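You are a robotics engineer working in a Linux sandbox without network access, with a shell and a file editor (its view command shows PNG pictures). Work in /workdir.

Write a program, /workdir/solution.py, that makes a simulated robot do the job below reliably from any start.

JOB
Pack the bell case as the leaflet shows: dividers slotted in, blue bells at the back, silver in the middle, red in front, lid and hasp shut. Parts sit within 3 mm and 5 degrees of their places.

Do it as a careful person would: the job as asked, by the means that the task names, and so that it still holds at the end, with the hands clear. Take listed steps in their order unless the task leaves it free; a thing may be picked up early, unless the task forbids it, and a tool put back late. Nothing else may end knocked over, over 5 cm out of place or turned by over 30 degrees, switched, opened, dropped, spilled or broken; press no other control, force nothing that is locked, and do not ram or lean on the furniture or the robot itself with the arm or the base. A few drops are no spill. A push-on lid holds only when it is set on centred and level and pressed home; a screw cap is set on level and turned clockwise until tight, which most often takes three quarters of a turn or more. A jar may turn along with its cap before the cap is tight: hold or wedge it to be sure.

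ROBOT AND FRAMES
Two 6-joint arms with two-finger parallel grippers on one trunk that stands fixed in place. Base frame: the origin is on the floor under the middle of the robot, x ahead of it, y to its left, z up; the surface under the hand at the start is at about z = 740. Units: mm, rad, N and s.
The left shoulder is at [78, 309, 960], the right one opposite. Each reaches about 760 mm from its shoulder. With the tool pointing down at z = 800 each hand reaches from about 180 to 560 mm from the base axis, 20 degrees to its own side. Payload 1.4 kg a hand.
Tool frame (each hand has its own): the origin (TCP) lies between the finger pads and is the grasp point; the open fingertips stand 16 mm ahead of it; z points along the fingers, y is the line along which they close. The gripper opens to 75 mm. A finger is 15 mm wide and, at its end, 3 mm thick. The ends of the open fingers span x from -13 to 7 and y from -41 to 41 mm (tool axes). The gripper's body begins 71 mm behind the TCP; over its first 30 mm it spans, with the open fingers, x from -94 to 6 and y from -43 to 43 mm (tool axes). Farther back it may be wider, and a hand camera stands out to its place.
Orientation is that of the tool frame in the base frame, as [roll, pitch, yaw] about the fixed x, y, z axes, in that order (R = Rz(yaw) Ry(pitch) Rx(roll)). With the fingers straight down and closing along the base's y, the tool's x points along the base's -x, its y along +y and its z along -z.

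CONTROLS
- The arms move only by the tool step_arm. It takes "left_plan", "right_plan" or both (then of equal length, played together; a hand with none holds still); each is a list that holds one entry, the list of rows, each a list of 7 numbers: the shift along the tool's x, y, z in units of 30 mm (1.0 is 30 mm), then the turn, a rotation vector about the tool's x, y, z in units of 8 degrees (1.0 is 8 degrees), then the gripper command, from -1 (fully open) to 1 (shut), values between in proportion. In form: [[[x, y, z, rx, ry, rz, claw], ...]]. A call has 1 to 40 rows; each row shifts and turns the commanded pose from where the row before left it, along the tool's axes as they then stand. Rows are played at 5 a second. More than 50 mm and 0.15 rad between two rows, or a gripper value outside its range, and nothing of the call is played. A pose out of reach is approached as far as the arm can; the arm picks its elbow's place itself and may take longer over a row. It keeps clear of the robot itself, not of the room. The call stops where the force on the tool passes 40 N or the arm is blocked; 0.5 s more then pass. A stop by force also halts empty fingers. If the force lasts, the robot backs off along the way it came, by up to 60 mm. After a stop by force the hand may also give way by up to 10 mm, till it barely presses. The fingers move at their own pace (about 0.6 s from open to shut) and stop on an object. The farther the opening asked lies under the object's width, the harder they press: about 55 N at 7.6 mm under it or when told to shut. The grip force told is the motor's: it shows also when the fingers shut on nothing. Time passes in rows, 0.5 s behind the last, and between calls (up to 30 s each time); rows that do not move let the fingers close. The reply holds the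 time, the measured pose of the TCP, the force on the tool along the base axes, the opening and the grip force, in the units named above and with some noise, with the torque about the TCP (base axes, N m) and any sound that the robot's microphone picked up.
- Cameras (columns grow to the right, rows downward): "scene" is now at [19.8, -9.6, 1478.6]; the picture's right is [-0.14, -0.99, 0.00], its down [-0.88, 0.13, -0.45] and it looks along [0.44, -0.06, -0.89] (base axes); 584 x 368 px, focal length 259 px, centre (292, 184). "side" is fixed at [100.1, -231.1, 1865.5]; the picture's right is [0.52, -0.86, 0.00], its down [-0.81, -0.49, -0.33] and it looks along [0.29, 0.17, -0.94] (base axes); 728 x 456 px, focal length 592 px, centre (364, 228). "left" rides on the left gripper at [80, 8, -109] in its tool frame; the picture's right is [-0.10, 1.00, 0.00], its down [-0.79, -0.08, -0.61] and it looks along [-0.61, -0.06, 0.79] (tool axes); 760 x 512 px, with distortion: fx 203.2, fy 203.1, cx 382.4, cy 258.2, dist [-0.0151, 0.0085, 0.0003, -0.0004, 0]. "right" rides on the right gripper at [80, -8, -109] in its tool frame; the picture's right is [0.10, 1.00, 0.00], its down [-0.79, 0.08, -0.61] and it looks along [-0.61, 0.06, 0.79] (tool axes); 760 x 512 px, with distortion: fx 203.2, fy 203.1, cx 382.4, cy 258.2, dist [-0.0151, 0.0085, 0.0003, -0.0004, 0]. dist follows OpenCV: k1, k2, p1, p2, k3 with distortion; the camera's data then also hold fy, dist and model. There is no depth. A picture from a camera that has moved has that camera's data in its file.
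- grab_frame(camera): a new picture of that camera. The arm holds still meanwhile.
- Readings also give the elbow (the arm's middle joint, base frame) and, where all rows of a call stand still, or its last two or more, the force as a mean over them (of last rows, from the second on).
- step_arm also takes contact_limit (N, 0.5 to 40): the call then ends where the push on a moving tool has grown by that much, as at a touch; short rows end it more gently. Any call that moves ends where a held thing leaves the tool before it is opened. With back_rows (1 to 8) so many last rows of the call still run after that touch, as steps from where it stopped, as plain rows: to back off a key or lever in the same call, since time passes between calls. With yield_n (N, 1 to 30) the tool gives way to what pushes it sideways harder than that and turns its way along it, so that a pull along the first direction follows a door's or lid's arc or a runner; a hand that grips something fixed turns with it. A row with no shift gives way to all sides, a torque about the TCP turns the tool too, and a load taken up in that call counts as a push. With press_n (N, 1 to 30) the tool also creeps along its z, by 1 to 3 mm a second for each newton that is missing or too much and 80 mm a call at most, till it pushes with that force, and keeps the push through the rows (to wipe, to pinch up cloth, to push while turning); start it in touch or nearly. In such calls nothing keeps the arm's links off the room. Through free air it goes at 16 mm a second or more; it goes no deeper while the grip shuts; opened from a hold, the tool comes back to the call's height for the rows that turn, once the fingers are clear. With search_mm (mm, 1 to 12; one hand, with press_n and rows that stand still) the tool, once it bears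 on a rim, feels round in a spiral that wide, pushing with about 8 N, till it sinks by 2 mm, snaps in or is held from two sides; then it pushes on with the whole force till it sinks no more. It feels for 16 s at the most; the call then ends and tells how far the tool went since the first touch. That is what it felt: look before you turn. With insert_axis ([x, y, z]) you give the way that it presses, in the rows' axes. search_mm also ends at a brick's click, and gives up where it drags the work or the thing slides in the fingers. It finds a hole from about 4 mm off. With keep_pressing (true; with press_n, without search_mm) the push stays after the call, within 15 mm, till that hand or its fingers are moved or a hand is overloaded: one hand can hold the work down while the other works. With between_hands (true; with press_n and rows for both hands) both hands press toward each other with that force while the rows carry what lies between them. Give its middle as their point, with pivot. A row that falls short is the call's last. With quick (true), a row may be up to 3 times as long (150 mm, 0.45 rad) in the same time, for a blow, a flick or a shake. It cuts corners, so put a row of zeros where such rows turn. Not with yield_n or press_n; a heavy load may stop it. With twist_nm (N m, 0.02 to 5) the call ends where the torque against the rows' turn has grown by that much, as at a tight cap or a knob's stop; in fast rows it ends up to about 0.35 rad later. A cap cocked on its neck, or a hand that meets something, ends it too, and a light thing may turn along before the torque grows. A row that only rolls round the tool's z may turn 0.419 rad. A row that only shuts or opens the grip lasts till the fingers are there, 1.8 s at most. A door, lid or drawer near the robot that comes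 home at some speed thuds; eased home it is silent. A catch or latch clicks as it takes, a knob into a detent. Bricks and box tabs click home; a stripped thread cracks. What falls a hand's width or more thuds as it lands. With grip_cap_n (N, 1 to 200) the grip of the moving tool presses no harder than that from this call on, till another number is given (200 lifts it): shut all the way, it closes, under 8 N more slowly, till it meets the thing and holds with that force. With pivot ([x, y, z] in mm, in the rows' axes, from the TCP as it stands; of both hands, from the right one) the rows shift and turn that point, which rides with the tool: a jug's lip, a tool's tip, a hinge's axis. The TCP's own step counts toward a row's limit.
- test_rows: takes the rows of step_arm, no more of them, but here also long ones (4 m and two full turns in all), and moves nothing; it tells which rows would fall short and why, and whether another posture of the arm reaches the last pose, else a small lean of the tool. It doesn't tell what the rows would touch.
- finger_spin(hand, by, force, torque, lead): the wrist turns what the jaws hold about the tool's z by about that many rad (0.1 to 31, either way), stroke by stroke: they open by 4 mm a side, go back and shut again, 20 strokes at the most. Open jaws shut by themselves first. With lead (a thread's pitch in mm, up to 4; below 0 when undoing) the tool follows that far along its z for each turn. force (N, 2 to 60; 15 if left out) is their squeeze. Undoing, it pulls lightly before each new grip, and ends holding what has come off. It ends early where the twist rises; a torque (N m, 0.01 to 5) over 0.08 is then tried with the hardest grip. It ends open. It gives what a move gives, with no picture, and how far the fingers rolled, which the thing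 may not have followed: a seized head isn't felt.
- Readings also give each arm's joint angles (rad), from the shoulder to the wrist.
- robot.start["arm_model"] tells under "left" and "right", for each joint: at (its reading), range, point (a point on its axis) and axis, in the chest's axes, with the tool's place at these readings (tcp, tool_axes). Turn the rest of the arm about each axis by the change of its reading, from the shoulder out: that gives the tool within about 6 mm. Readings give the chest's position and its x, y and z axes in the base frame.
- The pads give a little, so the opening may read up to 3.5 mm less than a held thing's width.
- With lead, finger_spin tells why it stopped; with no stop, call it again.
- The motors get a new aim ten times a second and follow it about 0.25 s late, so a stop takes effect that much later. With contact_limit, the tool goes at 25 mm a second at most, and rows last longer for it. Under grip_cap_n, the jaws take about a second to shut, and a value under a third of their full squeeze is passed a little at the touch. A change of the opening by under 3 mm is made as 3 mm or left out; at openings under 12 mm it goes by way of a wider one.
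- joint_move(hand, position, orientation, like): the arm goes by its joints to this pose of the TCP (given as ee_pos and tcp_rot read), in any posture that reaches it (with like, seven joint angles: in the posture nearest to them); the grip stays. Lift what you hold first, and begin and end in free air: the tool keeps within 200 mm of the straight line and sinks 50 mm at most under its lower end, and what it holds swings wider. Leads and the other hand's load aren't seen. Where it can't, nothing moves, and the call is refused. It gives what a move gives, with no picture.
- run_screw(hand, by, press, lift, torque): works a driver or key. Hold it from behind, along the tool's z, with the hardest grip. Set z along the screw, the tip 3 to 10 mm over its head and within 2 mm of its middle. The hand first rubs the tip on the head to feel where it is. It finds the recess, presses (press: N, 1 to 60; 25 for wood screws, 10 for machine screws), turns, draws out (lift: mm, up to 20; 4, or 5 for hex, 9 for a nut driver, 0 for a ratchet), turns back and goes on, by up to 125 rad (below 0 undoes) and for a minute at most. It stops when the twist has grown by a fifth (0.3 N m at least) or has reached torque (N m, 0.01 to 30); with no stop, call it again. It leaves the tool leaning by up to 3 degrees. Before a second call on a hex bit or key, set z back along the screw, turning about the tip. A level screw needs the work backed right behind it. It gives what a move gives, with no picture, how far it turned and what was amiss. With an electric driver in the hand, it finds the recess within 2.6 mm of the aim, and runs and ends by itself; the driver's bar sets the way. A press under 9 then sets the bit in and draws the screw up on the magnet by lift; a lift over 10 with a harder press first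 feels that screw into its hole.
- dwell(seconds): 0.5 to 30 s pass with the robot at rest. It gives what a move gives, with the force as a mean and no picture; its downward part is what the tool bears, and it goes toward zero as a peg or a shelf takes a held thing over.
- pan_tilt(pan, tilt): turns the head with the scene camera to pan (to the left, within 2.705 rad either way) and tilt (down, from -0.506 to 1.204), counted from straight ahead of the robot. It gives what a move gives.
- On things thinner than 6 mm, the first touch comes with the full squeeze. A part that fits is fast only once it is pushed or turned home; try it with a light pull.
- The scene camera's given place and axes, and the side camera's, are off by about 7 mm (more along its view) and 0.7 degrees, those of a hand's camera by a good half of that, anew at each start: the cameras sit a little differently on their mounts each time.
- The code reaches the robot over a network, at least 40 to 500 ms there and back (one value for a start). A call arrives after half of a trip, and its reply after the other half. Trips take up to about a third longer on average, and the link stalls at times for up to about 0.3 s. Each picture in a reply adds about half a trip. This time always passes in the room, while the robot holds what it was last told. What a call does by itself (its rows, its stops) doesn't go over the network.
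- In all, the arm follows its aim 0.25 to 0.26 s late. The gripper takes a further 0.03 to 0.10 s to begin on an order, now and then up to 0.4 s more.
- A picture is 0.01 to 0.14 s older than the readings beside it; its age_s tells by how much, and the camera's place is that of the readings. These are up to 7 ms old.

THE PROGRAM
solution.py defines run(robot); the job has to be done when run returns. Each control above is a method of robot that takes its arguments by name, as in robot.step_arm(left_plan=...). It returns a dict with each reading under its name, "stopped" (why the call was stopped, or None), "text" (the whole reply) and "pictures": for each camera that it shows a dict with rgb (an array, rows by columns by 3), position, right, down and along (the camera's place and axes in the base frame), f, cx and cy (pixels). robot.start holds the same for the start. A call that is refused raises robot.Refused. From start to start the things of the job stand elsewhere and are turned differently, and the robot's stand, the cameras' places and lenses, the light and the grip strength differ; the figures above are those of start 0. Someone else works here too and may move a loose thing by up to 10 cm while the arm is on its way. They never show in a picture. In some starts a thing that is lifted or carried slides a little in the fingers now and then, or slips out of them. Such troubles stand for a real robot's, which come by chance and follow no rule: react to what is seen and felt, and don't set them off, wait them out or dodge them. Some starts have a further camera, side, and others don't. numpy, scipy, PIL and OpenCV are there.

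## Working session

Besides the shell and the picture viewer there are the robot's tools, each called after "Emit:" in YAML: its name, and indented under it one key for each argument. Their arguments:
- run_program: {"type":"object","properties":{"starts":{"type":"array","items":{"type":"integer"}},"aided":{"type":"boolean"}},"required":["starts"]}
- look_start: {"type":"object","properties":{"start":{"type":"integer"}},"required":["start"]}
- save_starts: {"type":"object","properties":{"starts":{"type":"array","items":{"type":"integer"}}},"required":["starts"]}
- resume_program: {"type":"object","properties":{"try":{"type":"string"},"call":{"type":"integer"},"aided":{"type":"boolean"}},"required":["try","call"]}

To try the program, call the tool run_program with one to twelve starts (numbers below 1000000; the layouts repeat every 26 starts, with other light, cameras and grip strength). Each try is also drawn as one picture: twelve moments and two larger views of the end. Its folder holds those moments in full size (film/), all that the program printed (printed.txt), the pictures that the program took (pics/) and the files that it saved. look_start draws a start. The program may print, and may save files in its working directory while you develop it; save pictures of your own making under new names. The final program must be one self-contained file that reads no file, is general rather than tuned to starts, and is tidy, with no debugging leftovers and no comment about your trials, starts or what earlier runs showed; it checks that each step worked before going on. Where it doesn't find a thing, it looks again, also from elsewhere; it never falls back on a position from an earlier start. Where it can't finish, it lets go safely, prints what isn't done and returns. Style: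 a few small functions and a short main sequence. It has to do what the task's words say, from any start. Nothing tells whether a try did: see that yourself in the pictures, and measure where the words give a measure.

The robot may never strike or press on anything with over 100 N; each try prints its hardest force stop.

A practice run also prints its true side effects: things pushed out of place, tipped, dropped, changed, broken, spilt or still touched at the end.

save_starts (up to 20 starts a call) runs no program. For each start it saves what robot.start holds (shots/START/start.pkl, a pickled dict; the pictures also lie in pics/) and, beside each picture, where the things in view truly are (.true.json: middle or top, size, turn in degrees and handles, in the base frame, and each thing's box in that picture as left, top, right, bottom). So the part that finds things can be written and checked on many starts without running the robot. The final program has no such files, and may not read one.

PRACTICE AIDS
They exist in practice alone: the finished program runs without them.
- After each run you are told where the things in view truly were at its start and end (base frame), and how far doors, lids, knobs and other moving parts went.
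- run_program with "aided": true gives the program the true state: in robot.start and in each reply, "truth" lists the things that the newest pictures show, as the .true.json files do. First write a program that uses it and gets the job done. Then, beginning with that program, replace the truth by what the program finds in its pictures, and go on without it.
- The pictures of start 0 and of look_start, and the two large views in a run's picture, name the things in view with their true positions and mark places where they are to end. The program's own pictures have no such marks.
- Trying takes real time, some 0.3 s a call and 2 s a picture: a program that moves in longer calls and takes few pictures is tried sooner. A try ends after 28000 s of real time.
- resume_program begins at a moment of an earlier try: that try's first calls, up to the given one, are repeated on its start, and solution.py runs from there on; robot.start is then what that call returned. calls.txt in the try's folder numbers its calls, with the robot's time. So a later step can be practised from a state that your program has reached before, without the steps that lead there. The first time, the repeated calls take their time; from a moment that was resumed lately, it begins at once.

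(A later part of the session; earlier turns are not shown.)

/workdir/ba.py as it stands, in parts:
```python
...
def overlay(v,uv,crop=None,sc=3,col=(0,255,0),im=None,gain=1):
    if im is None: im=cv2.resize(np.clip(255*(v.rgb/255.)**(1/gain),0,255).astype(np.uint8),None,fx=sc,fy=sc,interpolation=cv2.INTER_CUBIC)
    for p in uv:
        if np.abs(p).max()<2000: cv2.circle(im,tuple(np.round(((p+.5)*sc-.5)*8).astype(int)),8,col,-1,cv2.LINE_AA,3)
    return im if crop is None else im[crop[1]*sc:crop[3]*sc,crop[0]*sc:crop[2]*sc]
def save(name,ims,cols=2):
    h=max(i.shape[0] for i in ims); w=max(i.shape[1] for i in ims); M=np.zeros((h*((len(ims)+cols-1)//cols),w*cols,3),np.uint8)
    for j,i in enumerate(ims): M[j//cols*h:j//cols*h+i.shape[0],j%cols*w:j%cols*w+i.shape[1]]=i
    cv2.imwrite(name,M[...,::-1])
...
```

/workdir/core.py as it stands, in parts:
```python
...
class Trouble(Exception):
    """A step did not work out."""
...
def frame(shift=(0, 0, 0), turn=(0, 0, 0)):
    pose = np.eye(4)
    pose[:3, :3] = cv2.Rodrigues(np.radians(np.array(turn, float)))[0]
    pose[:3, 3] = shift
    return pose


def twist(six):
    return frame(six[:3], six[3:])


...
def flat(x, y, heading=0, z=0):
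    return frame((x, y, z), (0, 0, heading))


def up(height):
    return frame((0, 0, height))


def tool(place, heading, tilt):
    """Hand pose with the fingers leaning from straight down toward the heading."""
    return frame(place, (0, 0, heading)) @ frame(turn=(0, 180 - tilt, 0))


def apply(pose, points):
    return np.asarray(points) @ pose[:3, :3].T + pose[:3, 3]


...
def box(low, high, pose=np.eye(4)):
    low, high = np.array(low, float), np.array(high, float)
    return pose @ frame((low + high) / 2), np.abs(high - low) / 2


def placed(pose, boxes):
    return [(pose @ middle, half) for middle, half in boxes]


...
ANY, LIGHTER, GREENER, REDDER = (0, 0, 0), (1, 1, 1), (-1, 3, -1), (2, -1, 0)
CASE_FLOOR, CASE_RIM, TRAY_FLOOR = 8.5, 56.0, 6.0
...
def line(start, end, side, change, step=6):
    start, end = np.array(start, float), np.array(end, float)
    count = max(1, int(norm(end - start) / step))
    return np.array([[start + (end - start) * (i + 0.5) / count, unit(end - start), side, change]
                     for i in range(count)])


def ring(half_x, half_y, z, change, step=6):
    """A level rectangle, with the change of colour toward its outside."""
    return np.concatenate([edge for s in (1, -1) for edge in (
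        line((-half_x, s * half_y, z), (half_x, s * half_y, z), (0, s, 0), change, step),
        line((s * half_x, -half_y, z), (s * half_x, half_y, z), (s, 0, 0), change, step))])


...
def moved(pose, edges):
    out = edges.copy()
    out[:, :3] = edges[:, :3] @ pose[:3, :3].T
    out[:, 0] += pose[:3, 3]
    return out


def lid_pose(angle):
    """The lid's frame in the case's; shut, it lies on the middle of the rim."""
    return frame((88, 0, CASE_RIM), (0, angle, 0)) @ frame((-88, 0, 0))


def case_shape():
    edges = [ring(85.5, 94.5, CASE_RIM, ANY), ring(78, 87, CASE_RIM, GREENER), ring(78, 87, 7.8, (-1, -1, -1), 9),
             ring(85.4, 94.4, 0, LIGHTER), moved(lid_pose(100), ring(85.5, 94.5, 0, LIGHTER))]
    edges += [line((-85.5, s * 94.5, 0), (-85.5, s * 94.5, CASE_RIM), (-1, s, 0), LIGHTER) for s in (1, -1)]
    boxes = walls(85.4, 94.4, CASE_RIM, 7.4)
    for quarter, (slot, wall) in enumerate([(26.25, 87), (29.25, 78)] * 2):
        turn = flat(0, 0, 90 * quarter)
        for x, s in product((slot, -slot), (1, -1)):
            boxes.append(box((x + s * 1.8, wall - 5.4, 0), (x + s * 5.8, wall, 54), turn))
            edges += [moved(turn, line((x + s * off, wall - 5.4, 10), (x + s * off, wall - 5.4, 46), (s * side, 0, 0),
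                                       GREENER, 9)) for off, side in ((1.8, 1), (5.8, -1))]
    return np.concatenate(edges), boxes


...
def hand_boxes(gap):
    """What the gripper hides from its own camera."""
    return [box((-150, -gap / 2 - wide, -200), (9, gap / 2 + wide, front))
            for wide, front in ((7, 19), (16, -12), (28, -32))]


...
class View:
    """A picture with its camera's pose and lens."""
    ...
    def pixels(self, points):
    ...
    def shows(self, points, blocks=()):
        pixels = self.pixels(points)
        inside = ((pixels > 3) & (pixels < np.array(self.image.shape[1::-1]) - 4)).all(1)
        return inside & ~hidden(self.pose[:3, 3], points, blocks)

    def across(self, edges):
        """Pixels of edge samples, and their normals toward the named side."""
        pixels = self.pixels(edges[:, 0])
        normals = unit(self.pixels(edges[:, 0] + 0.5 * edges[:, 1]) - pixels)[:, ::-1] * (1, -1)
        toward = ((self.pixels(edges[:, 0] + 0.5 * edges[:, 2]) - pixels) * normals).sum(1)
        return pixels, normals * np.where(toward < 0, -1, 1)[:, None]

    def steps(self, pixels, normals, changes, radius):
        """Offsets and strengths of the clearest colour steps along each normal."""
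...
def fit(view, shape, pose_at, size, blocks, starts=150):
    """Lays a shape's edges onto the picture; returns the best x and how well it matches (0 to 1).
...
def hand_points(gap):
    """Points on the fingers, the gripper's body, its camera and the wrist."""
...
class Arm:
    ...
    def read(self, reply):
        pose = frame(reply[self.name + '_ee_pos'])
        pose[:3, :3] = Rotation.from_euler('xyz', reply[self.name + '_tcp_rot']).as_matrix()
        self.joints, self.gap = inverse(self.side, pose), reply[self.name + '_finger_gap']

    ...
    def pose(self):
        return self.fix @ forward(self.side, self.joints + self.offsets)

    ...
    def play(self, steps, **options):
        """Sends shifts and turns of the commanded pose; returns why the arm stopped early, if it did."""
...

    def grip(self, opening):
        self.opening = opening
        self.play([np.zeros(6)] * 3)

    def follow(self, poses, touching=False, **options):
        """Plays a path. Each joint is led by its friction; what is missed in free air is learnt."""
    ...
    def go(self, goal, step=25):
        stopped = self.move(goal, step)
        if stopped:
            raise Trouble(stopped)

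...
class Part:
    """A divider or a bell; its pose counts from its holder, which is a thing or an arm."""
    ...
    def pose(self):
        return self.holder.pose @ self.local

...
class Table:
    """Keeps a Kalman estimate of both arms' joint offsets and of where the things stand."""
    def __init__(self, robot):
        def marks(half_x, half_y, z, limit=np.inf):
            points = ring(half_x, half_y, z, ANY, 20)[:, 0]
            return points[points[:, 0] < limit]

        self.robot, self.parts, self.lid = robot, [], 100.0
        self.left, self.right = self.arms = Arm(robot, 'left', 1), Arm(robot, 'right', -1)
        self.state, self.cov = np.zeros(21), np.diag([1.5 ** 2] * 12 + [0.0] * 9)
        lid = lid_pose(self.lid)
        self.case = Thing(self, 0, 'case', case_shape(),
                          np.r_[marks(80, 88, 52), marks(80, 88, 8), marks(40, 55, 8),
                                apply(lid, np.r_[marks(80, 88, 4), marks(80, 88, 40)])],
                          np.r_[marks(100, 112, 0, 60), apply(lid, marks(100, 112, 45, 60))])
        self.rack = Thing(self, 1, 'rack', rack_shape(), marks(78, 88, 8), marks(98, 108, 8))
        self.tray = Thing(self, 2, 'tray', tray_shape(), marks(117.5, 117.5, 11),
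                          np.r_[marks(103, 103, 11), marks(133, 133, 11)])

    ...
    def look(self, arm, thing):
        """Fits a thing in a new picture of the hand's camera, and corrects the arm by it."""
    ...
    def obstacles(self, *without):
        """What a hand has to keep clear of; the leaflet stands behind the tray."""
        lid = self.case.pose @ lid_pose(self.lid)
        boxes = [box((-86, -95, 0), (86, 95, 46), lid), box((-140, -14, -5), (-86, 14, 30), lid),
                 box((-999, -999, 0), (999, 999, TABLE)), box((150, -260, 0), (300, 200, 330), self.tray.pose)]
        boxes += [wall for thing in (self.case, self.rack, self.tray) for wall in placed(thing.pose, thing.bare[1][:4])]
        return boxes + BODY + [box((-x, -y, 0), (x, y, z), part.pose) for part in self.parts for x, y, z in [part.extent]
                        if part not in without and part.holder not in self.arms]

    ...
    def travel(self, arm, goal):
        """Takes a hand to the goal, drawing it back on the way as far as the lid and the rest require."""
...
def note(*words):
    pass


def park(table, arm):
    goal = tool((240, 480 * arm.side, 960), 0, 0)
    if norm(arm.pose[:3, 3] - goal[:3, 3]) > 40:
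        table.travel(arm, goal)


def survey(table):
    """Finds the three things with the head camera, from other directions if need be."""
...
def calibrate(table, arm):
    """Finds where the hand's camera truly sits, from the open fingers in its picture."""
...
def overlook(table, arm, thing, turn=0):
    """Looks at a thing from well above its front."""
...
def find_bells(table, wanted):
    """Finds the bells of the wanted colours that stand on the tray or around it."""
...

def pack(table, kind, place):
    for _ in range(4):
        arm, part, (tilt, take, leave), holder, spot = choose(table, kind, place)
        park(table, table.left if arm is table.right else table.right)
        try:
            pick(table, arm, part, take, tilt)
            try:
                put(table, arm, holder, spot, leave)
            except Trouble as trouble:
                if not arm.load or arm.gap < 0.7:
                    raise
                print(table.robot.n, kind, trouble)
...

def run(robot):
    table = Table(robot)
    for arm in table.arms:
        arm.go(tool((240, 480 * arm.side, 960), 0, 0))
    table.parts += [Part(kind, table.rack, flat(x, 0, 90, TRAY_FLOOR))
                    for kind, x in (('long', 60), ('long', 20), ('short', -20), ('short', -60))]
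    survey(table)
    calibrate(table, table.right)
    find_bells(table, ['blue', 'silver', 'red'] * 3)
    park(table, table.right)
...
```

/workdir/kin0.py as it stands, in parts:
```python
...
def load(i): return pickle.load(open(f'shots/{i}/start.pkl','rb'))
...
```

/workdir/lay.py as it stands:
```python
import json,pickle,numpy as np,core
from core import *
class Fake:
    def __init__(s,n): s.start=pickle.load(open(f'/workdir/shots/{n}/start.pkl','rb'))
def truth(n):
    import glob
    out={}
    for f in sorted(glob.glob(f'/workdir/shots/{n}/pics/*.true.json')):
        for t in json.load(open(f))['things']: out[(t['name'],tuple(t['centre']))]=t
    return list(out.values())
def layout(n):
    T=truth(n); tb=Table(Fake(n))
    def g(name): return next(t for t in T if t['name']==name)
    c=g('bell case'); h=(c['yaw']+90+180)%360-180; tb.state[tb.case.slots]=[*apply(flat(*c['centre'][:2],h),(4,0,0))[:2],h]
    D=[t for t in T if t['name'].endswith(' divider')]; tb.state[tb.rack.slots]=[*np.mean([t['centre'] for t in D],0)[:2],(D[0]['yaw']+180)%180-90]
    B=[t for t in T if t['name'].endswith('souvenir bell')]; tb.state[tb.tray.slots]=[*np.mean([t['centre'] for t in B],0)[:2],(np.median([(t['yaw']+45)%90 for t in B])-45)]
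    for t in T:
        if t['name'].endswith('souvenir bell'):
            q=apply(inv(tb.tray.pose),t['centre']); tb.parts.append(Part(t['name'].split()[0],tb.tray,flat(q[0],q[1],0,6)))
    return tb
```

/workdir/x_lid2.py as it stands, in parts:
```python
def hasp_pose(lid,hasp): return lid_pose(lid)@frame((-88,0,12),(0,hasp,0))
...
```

View /workdir/v/a.png

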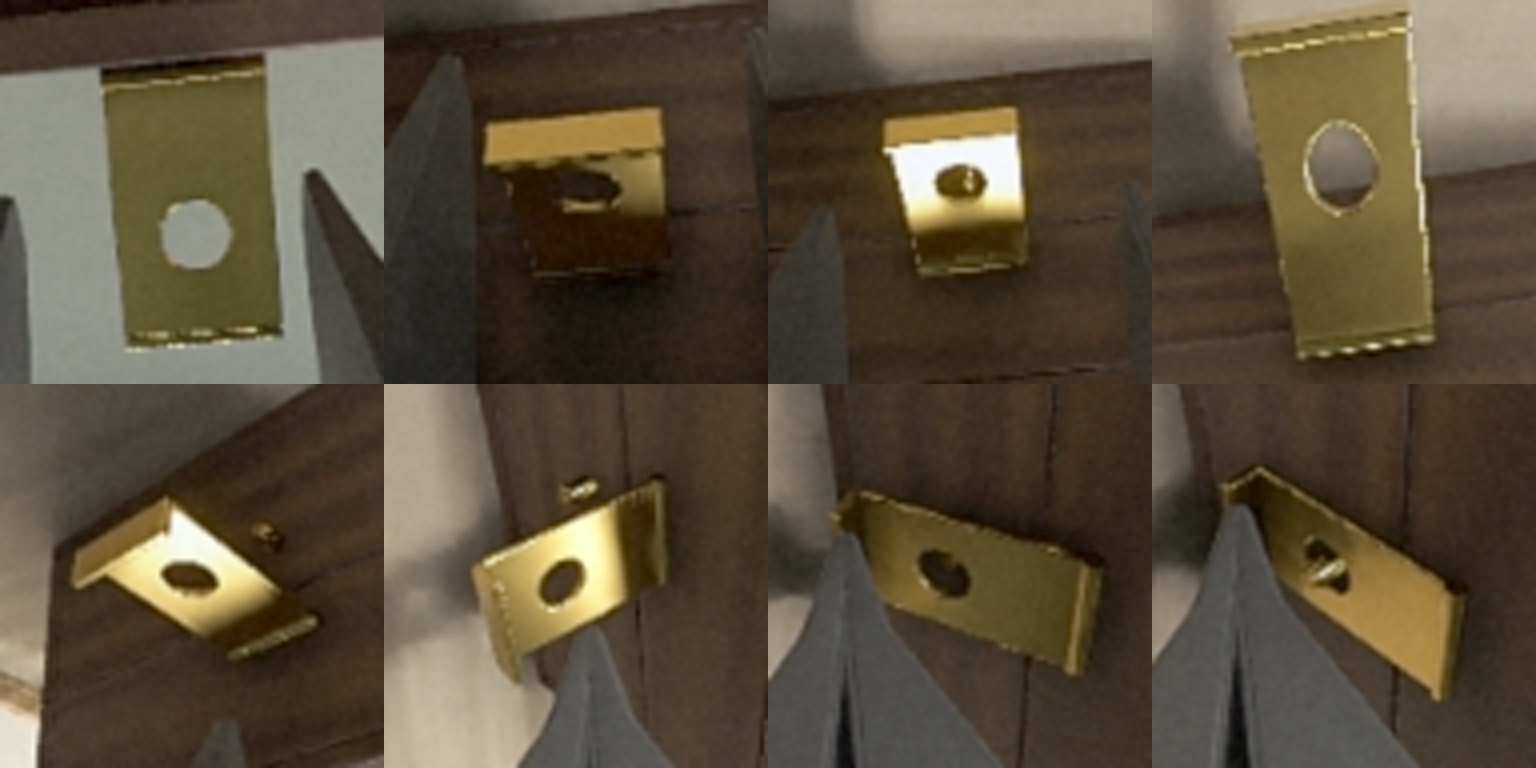

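```bash
cd /workdir && cat > g_hasp2.py <<'E'
import pickle,numpy as np,cv2,ba
from core import *
np.set_printoptions(precision=2,suppress=True,linewidth=170)
D=pickle.load(open('hasp.pkl','rb'))
def shut(top=104,hx=85.5,hy=94.5):
    e=[ring(hx,hy,0,LIGHTER),ring(hx,hy,top,ANY)]+[line((a*hx,b*hy,0),(a*hx,b*hy,top),(a,b,0),ANY) for a in (1,-1) for b in (1,-1)]
    return np.concatenate(e),[box((-hx,-hy,0),(hx,hy,top))]
def hasp(p):
    px,pz,ln,w,hole,hr,lip=p
    e=[line((-1,s*w,-2),(-1,s*w,-ln),(0,s,0),ANY,2) for s in (1,-1)]
    e+=[line((x,-w,-ln),(x,w,-ln),(0,0,-1),ANY,2) for x in (0,-lip)]
    a=np.linspace(0,6.28,14)[:-1]
    e+=[np.stack([np.c_[0*a-1,hr*np.cos(a),hr*np.sin(a)-hole],np.c_[0*a,-np.sin(a),np.cos(a)],np.c_[0*a,np.cos(a),np.sin(a)],np.zeros((13,3))],1)]
    return np.concatenate(e)
ims=[]
for d in D:
    v=View(d['pic']); v.pose=d['cam']; bl=placed(d['hand'],hand_boxes(d['gap'])); d['v']=v; d['bl']=bl
    if d['lid']>50: continue
    C=d['case']; H=d['hand']
    res=[]
    for top in (101,102,103,104,105,106):
        sp=np.array([4,4,4,1.5,1.5,1.5]); x,m=fit(v,lambda e:shut(top),lambda x:H@twist(x*sp)@inv(H)@C,6,bl); res.append((m,top,x*sp))
    print(d['n'],[round(float(r[0]),2) for r in res],res[3][2])
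    d['C']=H@twist(res[3][2])@inv(H)@C
p0=np.array([-88,12,48,13,30,6,7.])
def hp(d,p): return d['C']@lid_pose(d['lid'])@frame((p[0],0,p[1]),(0,d['hasp'],0))
def score(p):
    t=0
    for d in D:
        if 'C' not in d: continue
        e=moved(hp(d,p),hasp(p)); v=d['v']; e=e[v.shows(e[:,0],placed(d['hand'],[box((-60,-d['gap']/2-6,-60),(7,d['gap']/2+6,16))]))]
        if len(e)<5: continue
        px,n=v.across(e); w,s=v.steps(px,n,e[:,3],4); t+=(s*np.exp(-.5*(w/1.2)**2)).max(1).mean()
    return t
from scipy.optimize import minimize
r=minimize(lambda p:-score(p),p0,method='Nelder-Mead',options=dict(initial_simplex=np.r_[[p0],p0+np.eye(7)*1.2],maxfev=500)); print(score(p0),-r.fun,r.x)
for d in D:
    if 'C' not in d: continue
    v=d['v']; e,own=shut(); P=apply(d['C'],e[:,0]); P=P[v.shows(P,placed(d['C'],own)+d['bl'])]; Q=apply(hp(d,r.x),hasp(r.x)[:,0])
    class V: rgb=d['pic']['rgb']
    im=ba.overlay(V,v.pixels(np.r_[P,Q]),None,2,(0,255,0),None,1.4); c=(v.pixels(Q).mean(0)*2).astype(int); c=np.clip(c,190,[1330,830])
    ims.append(im[c[1]-190:c[1]+190,c[0]-190:c[0]+190])
ba.save('v/a.png',ims[:8],4)
E
python3 g_hasp2.py
```

```text
26 [0.86, 0.86, 0.86, 0.87, 0.87, 0.87] [-1.93 -0.93  2.06  0.15  0.16 -0.17]
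28 [0.87, 0.87, 0.88, 0.87, 0.87, 0.86] [-0.1  -1.95  0.51  0.16  0.14  0.05]
30 [0.66, 0.7, 0.72, 0.72, 0.7, 0.66] [-2.74  2.49  1.26  0.26  0.34 -0.29]
32 [0.6, 0.62, 0.63, 0.63, 0.61, 0.59] [-2.76 -1.94  0.89  0.19 -0.33  0.06]
36 [0.62, 0.64, 0.65, 0.65, 0.65, 0.64] [-4.8  -1.27  1.18  0.18  0.05 -0.14]
43 [0.51, 0.53, 0.54, 0.55, 0.56, 0.55] [-4.54 -1.44  2.74  0.12  0.12 -0.26]
45 [0.51, 0.51, 0.51, 0.52, 0.52, 0.52] [-4.55 -1.45  3.66  0.05  0.02 -0.36]
47 [0.5, 0.5, 0.51, 0.51, 0.51, 0.51] [-3.91 -0.93  3.92 -0.    0.02 -0.38]
49 [0.51, 0.52, 0.52, 0.53, 0.53, 0.53] [-3.74 -0.57  4.23  0.02  0.1  -0.45]
4.389530682056628 5.249663794801493 [-87.04  12.24  45.81  12.82  30.36   6.62   7.3 ]
```

View /workdir/v/a.png

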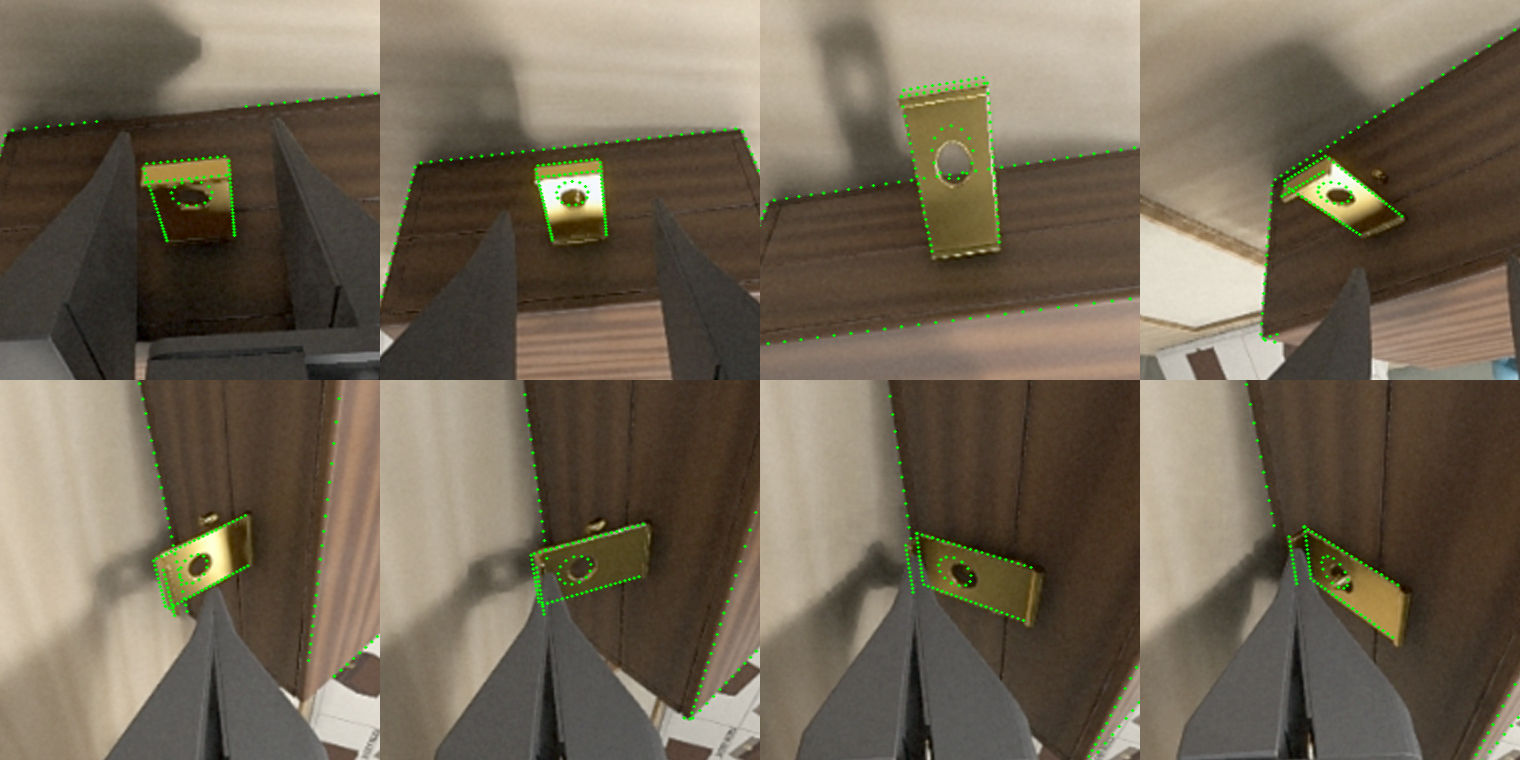

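```bash
cd /workdir && python3 - <<'E'
def sub(p,a,b):
    s=open(p).read(); assert s.count(a)==1,(p,a,s.count(a)); open(p,'w').write(s.replace(a,b))
P='src/20_shapes.py'
sub(P,'''def case_shape():
''','''def hasp_pose(lid, angle):
    """The hasp's frame in the case's; shut, it hangs straight down from its pivot."""
    return lid_pose(lid) @ frame((-87.2, 0, 12.2), (0, angle, 0))


def hasp_shape(_):
    edges = [line((-1, y, -2), (-1, y, -46), (0, y, 0), ANY, 2) for y in (12.9, -12.9)]
    return np.concatenate(edges + [line((x, -13, -46), (x, 13, -46), (0, 0, -1), ANY, 2) for x in (0, -7.3)]), []


def shut_case_shape():
    edges = [ring(85.5, 94.5, 0, LIGHTER), ring(85.5, 94.5, 103.6, ANY)]
    edges += [line((x, y, 0), (x, y, 103.6), (x, y, 0), ANY) for x, y in product((85.5, -85.5), (94.5, -94.5))]
    return np.concatenate(edges), [box((-85.5, -94.5, 0), (85.5, 94.5, 103.6))]


def case_shape():
''')
P='src/40_arm.py'
sub(P,'''    def grip(self, opening):
        self.opening = opening
        self.play([np.zeros(6)] * 3)
''','''    def grip(self, opening, force=200):
        self.opening = opening
        self.play([np.zeros(6)] * (3 if force == 200 else 6), grip_cap_n=force)
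''')
P='src/50_table.py'
sub(P,"self.robot, self.parts, self.lid = robot, [], 100.0","self.robot, self.parts, self.lid, self.hasp = robot, [], 100.0, 80.0")
sub(P,"""        lid = self.case.pose @ lid_pose(self.lid)
        boxes = [box((-86, -95, 0), (86, 95, 46), lid), box((-140, -14, -5), (-86, 14, 30), lid),
""","""        boxes = [box((-86, -95, 0), (86, 95, 48), self.case.pose @ lid_pose(self.lid)),
                 box((-8, -14, -47), (2, 14, 2), self.case.pose @ hasp_pose(self.lid, self.hasp)),
""")
P='src/60_job.py'
sub(P,'''def run(robot):
''','''# ---------------------------------------------------------------- closing

def close_lid(table):
    """Pinches the hasp and eases the lid down along its arc."""
    def hand(angle):
        return table.case.pose @ tool(apply(hasp_pose(angle, 80), (0, 0, -30)), 0, 18 + 0.42 * angle)

    arm = table.left
    park(table, table.right)
    overlook(table, arm, table.case)
    arm.opening = 50
    table.travel(arm, hand(table.lid) @ up(-70))
    arm.go(hand(table.lid), 10)
    arm.grip(0, 10)
    if 22 < arm.gap < 29:
        arc = np.r_[np.arange(table.lid - 1, 8, -3), 8:-1.6:-0.6]
        arm.follow([hand(angle) for angle in arc], touching=True)
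        table.lid = min(arc, key=lambda angle: norm(hand(angle)[:3, 3] - arm.pose[:3, 3]))
    note('lid', table.lid, arm.gap, str('thud' in table.robot._last['text']))
    shut = table.lid < 2.5 and 22 < arm.gap < 29
    arm.grip(50)
    arm.go(arm.pose @ up(-50))
    if not shut:
        raise Trouble('the lid did not shut')
    table.lid, table.case.bare = 0.0, shut_case_shape()


def measure_hasp(table, arm):
    def pose_at(x, start):
        return table.case.pose @ frame(x[1:]) @ hasp_pose(0, start + 7 * x[0])

    view, blocks = table.look(arm, table.case), placed(arm.pose, hand_boxes(arm.gap))
    fits = [(*fit(view, hasp_shape, lambda x: pose_at(x * (1, 0.4, 0.7, 0.7), start), 4, blocks, 30), start)
            for start in range(0, 101, 14)]
    x, match, start = max(fits, key=lambda found: found[1])
    table.hasp = start + 7 * x[0]
    note('hasp', table.hasp, match, x[1:], np.array([f[1] * 100 for f in fits]))
    if match < 0.3:
        raise Trouble('the hasp was not seen')


def close_hasp(table):
    """Folds the hasp down with the side of a fingertip, and presses it until it is seen to be shut."""
    def hand(angle, deeper=0):
        tip = frame(apply(hasp_pose(0, angle), (deeper - 4, 0, -41)), (0, -lean, 0))
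        return table.case.pose @ tip @ tool((0, 0, 0), -heading * arm.side, 10) @ up(-16)

    options, points = [], hand_points(0)
    for arm, lean, heading in product(table.arms, (42, 36, 30), (90, 75, 105, 60)):
        room = table.room(arm, [hand(115), hand(60, -20), hand(0, -10)], points[points[:, 2] < -30])
        options.append((min(room, 14) + 0.1 * lean - 0.03 * abs(heading - 90) + arm.side, lean, heading, arm.side))
    merit, lean, heading, side = max(options)
    arm = table.left if side > 0 else table.right
    note('push', merit, lean, heading, side)
    park(table, table.right if arm is table.left else table.left)
    arm.opening = 0
    table.travel(arm, hand(115))
    for deeper in (8, 16, 28, 40, None):
        measure_hasp(table, arm)
        if table.hasp < 3 or not deeper:
            break
        arc = [hand(angle) for angle in np.arange(table.hasp + 20, 0, -7)]
        note('pushed', arm.follow(arc + [hand(0, depth) for depth in range(0, deeper + 1, 2)], touching=True),
             table.robot._last[arm.name + '_force'], apply(inv(table.case.pose) @ arm.pose, (0, 0, 16)))
        arm.follow([hand(0, depth) for depth in range(deeper, -20, -8)] + [hand(30, -20), hand(60, -15)], touching=True)
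    arm.go(hand(115, -20))
    if table.hasp >= 3:
        raise Trouble('the hasp did not shut')


def run(robot):
''')
sub(P,'''            pack(table, kind, place)
''','''            pack(table, kind, place)
        close_lid(table)
        close_hasp(table)
''')
E
cat > x_lid3.py <<'E'
def run(robot):
    table=Table(robot); robot.loud=0
    table.parts += [Part(kind, table.rack, flat(x, 0, 90, TRAY_FLOOR)) for kind, x in (('long', 60), ('long', 20), ('short', -20), ('short', -60))]
    for a in table.arms: a.go(tool((240, 480 * a.side, 960), 0, 0))
    survey(table)
    calibrate(table,table.right); find_bells(table, ['blue', 'silver', 'red'] * 3); park(table,table.right)
    calibrate(table,table.left); overlook(table,table.left,table.rack)
    table.parts=[p for p in table.parts if p.holder is not table.tray]
    close_lid(table); close_hasp(table)
    for a in table.arms: park(table,a)
E
python3 build.py dev x_lid3.py
cat > t.py <<'E'
import lay,core,numpy as np
from core import *
for n in range(26):
    table=lay.layout(n); table.parts=[]; table.lid=0; table.case.bare=shut_case_shape()
    def hand(angle, deeper=0):
        tip = frame(apply(hasp_pose(0, angle), (deeper - 4, 0, -41)), (0, -lean, 0))
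        return table.case.pose @ tip @ tool((0, 0, 0), -heading * arm.side, 10) @ up(-16)
    options, points = [], hand_points(0)
    for arm, lean, heading in product(table.arms, (42, 36, 30), (90, 75, 105, 60)):
        room = table.room(arm, [hand(115), hand(60, -20), hand(0, -10)], points[points[:, 2] < -30])
        options.append((round(min(room, 14) + 0.1 * lean - 0.03 * abs(heading - 90) + arm.side,1), lean, heading, arm.side,round(room)))
    print(n,table.state[table.case.slots].round(),[float(x) for x in max(options)],[float(x) for x in max(o for o in options if o[3]>0)])
E
python3 t.py
```

```text
0 [447.  59.   4.] [19.2, 42.0, 90.0, 1.0, 23.0] [19.2, 42.0, 90.0, 1.0, 23.0]
1 [387. 168.   1.] [18.0, 30.0, 90.0, 1.0, 16.0] [18.0, 30.0, 90.0, 1.0, 16.0]
2 [434. -28.   7.] [19.2, 42.0, 90.0, 1.0, 23.0] [19.2, 42.0, 90.0, 1.0, 23.0]
3 [434. 126. -21.] [18.0, 30.0, 90.0, 1.0, 17.0] [18.0, 30.0, 90.0, 1.0, 17.0]
4 [507. 170.   7.] [19.2, 42.0, 90.0, 1.0, 23.0] [19.2, 42.0, 90.0, 1.0, 23.0]
5 [481. 142.  11.] [19.2, 42.0, 90.0, 1.0, 23.0] [19.2, 42.0, 90.0, 1.0, 23.0]
6 [454.  33.  -8.] [19.2, 42.0, 90.0, 1.0, 23.0] [19.2, 42.0, 90.0, 1.0, 23.0]
7 [404. 127.  -4.] [18.7, 42.0, 90.0, 1.0, 13.0] [18.7, 42.0, 90.0, 1.0, 13.0]
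8 [465.  28.  -9.] [19.2, 42.0, 90.0, 1.0, 23.0] [19.2, 42.0, 90.0, 1.0, 23.0]
9 [427. 152.   1.] [19.2, 42.0, 90.0, 1.0, 15.0] [19.2, 42.0, 90.0, 1.0, 15.0]
10 [458.  17.   8.] [19.2, 42.0, 90.0, 1.0, 23.0] [19.2, 42.0, 90.0, 1.0, 23.0]
11 [459.  48. -21.] [19.2, 42.0, 90.0, 1.0, 20.0] [19.2, 42.0, 90.0, 1.0, 20.0]
12 [510. 140.  14.] [19.2, 42.0, 90.0, 1.0, 23.0] [19.2, 42.0, 90.0, 1.0, 23.0]
13 [481.  63.  -1.] [19.2, 42.0, 90.0, 1.0, 23.0] [19.2, 42.0, 90.0, 1.0, 23.0]
14 [445. -26. -16.] [19.2, 42.0, 90.0, 1.0, 23.0] [19.2, 42.0, 90.0, 1.0, 23.0]
15 [430. 119.   5.] [19.2, 42.0, 90.0, 1.0, 23.0] [19.2, 42.0, 90.0, 1.0, 23.0]
16 [459.  63.  23.] [19.2, 42.0, 90.0, 1.0, 23.0] [19.2, 42.0, 90.0, 1.0, 23.0]
17 [451. 153.   0.] [19.2, 42.0, 90.0, 1.0, 17.0] [19.2, 42.0, 90.0, 1.0, 17.0]
18 [480.  94.  13.] [19.2, 42.0, 90.0, 1.0, 23.0] [19.2, 42.0, 90.0, 1.0, 23.0]
19 [462. 164.  -4.] [18.6, 36.0, 90.0, 1.0, 18.0] [18.6, 36.0, 90.0, 1.0, 18.0]
20 [412. -10. -20.] [19.2, 42.0, 90.0, 1.0, 23.0] [19.2, 42.0, 90.0, 1.0, 23.0]
21 [352. 119.   1.] [13.6, 30.0, 90.0, 1.0, 10.0] [13.6, 30.0, 90.0, 1.0, 10.0]
22 [416. -24.  -3.] [19.2, 42.0, 90.0, 1.0, 23.0] [19.2, 42.0, 90.0, 1.0, 23.0]
23 [407.  74.  11.] [19.2, 42.0, 90.0, 1.0, 18.0] [19.2, 42.0, 90.0, 1.0, 18.0]
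24 [400. 191. -24.] [11.0, 30.0, 90.0, 1.0, 7.0] [11.0, 30.0, 90.0, 1.0, 7.0]
25 [441.  84.   1.] [19.2, 42.0, 90.0, 1.0, 23.0] [19.2, 42.0, 90.0, 1.0, 23.0]
```

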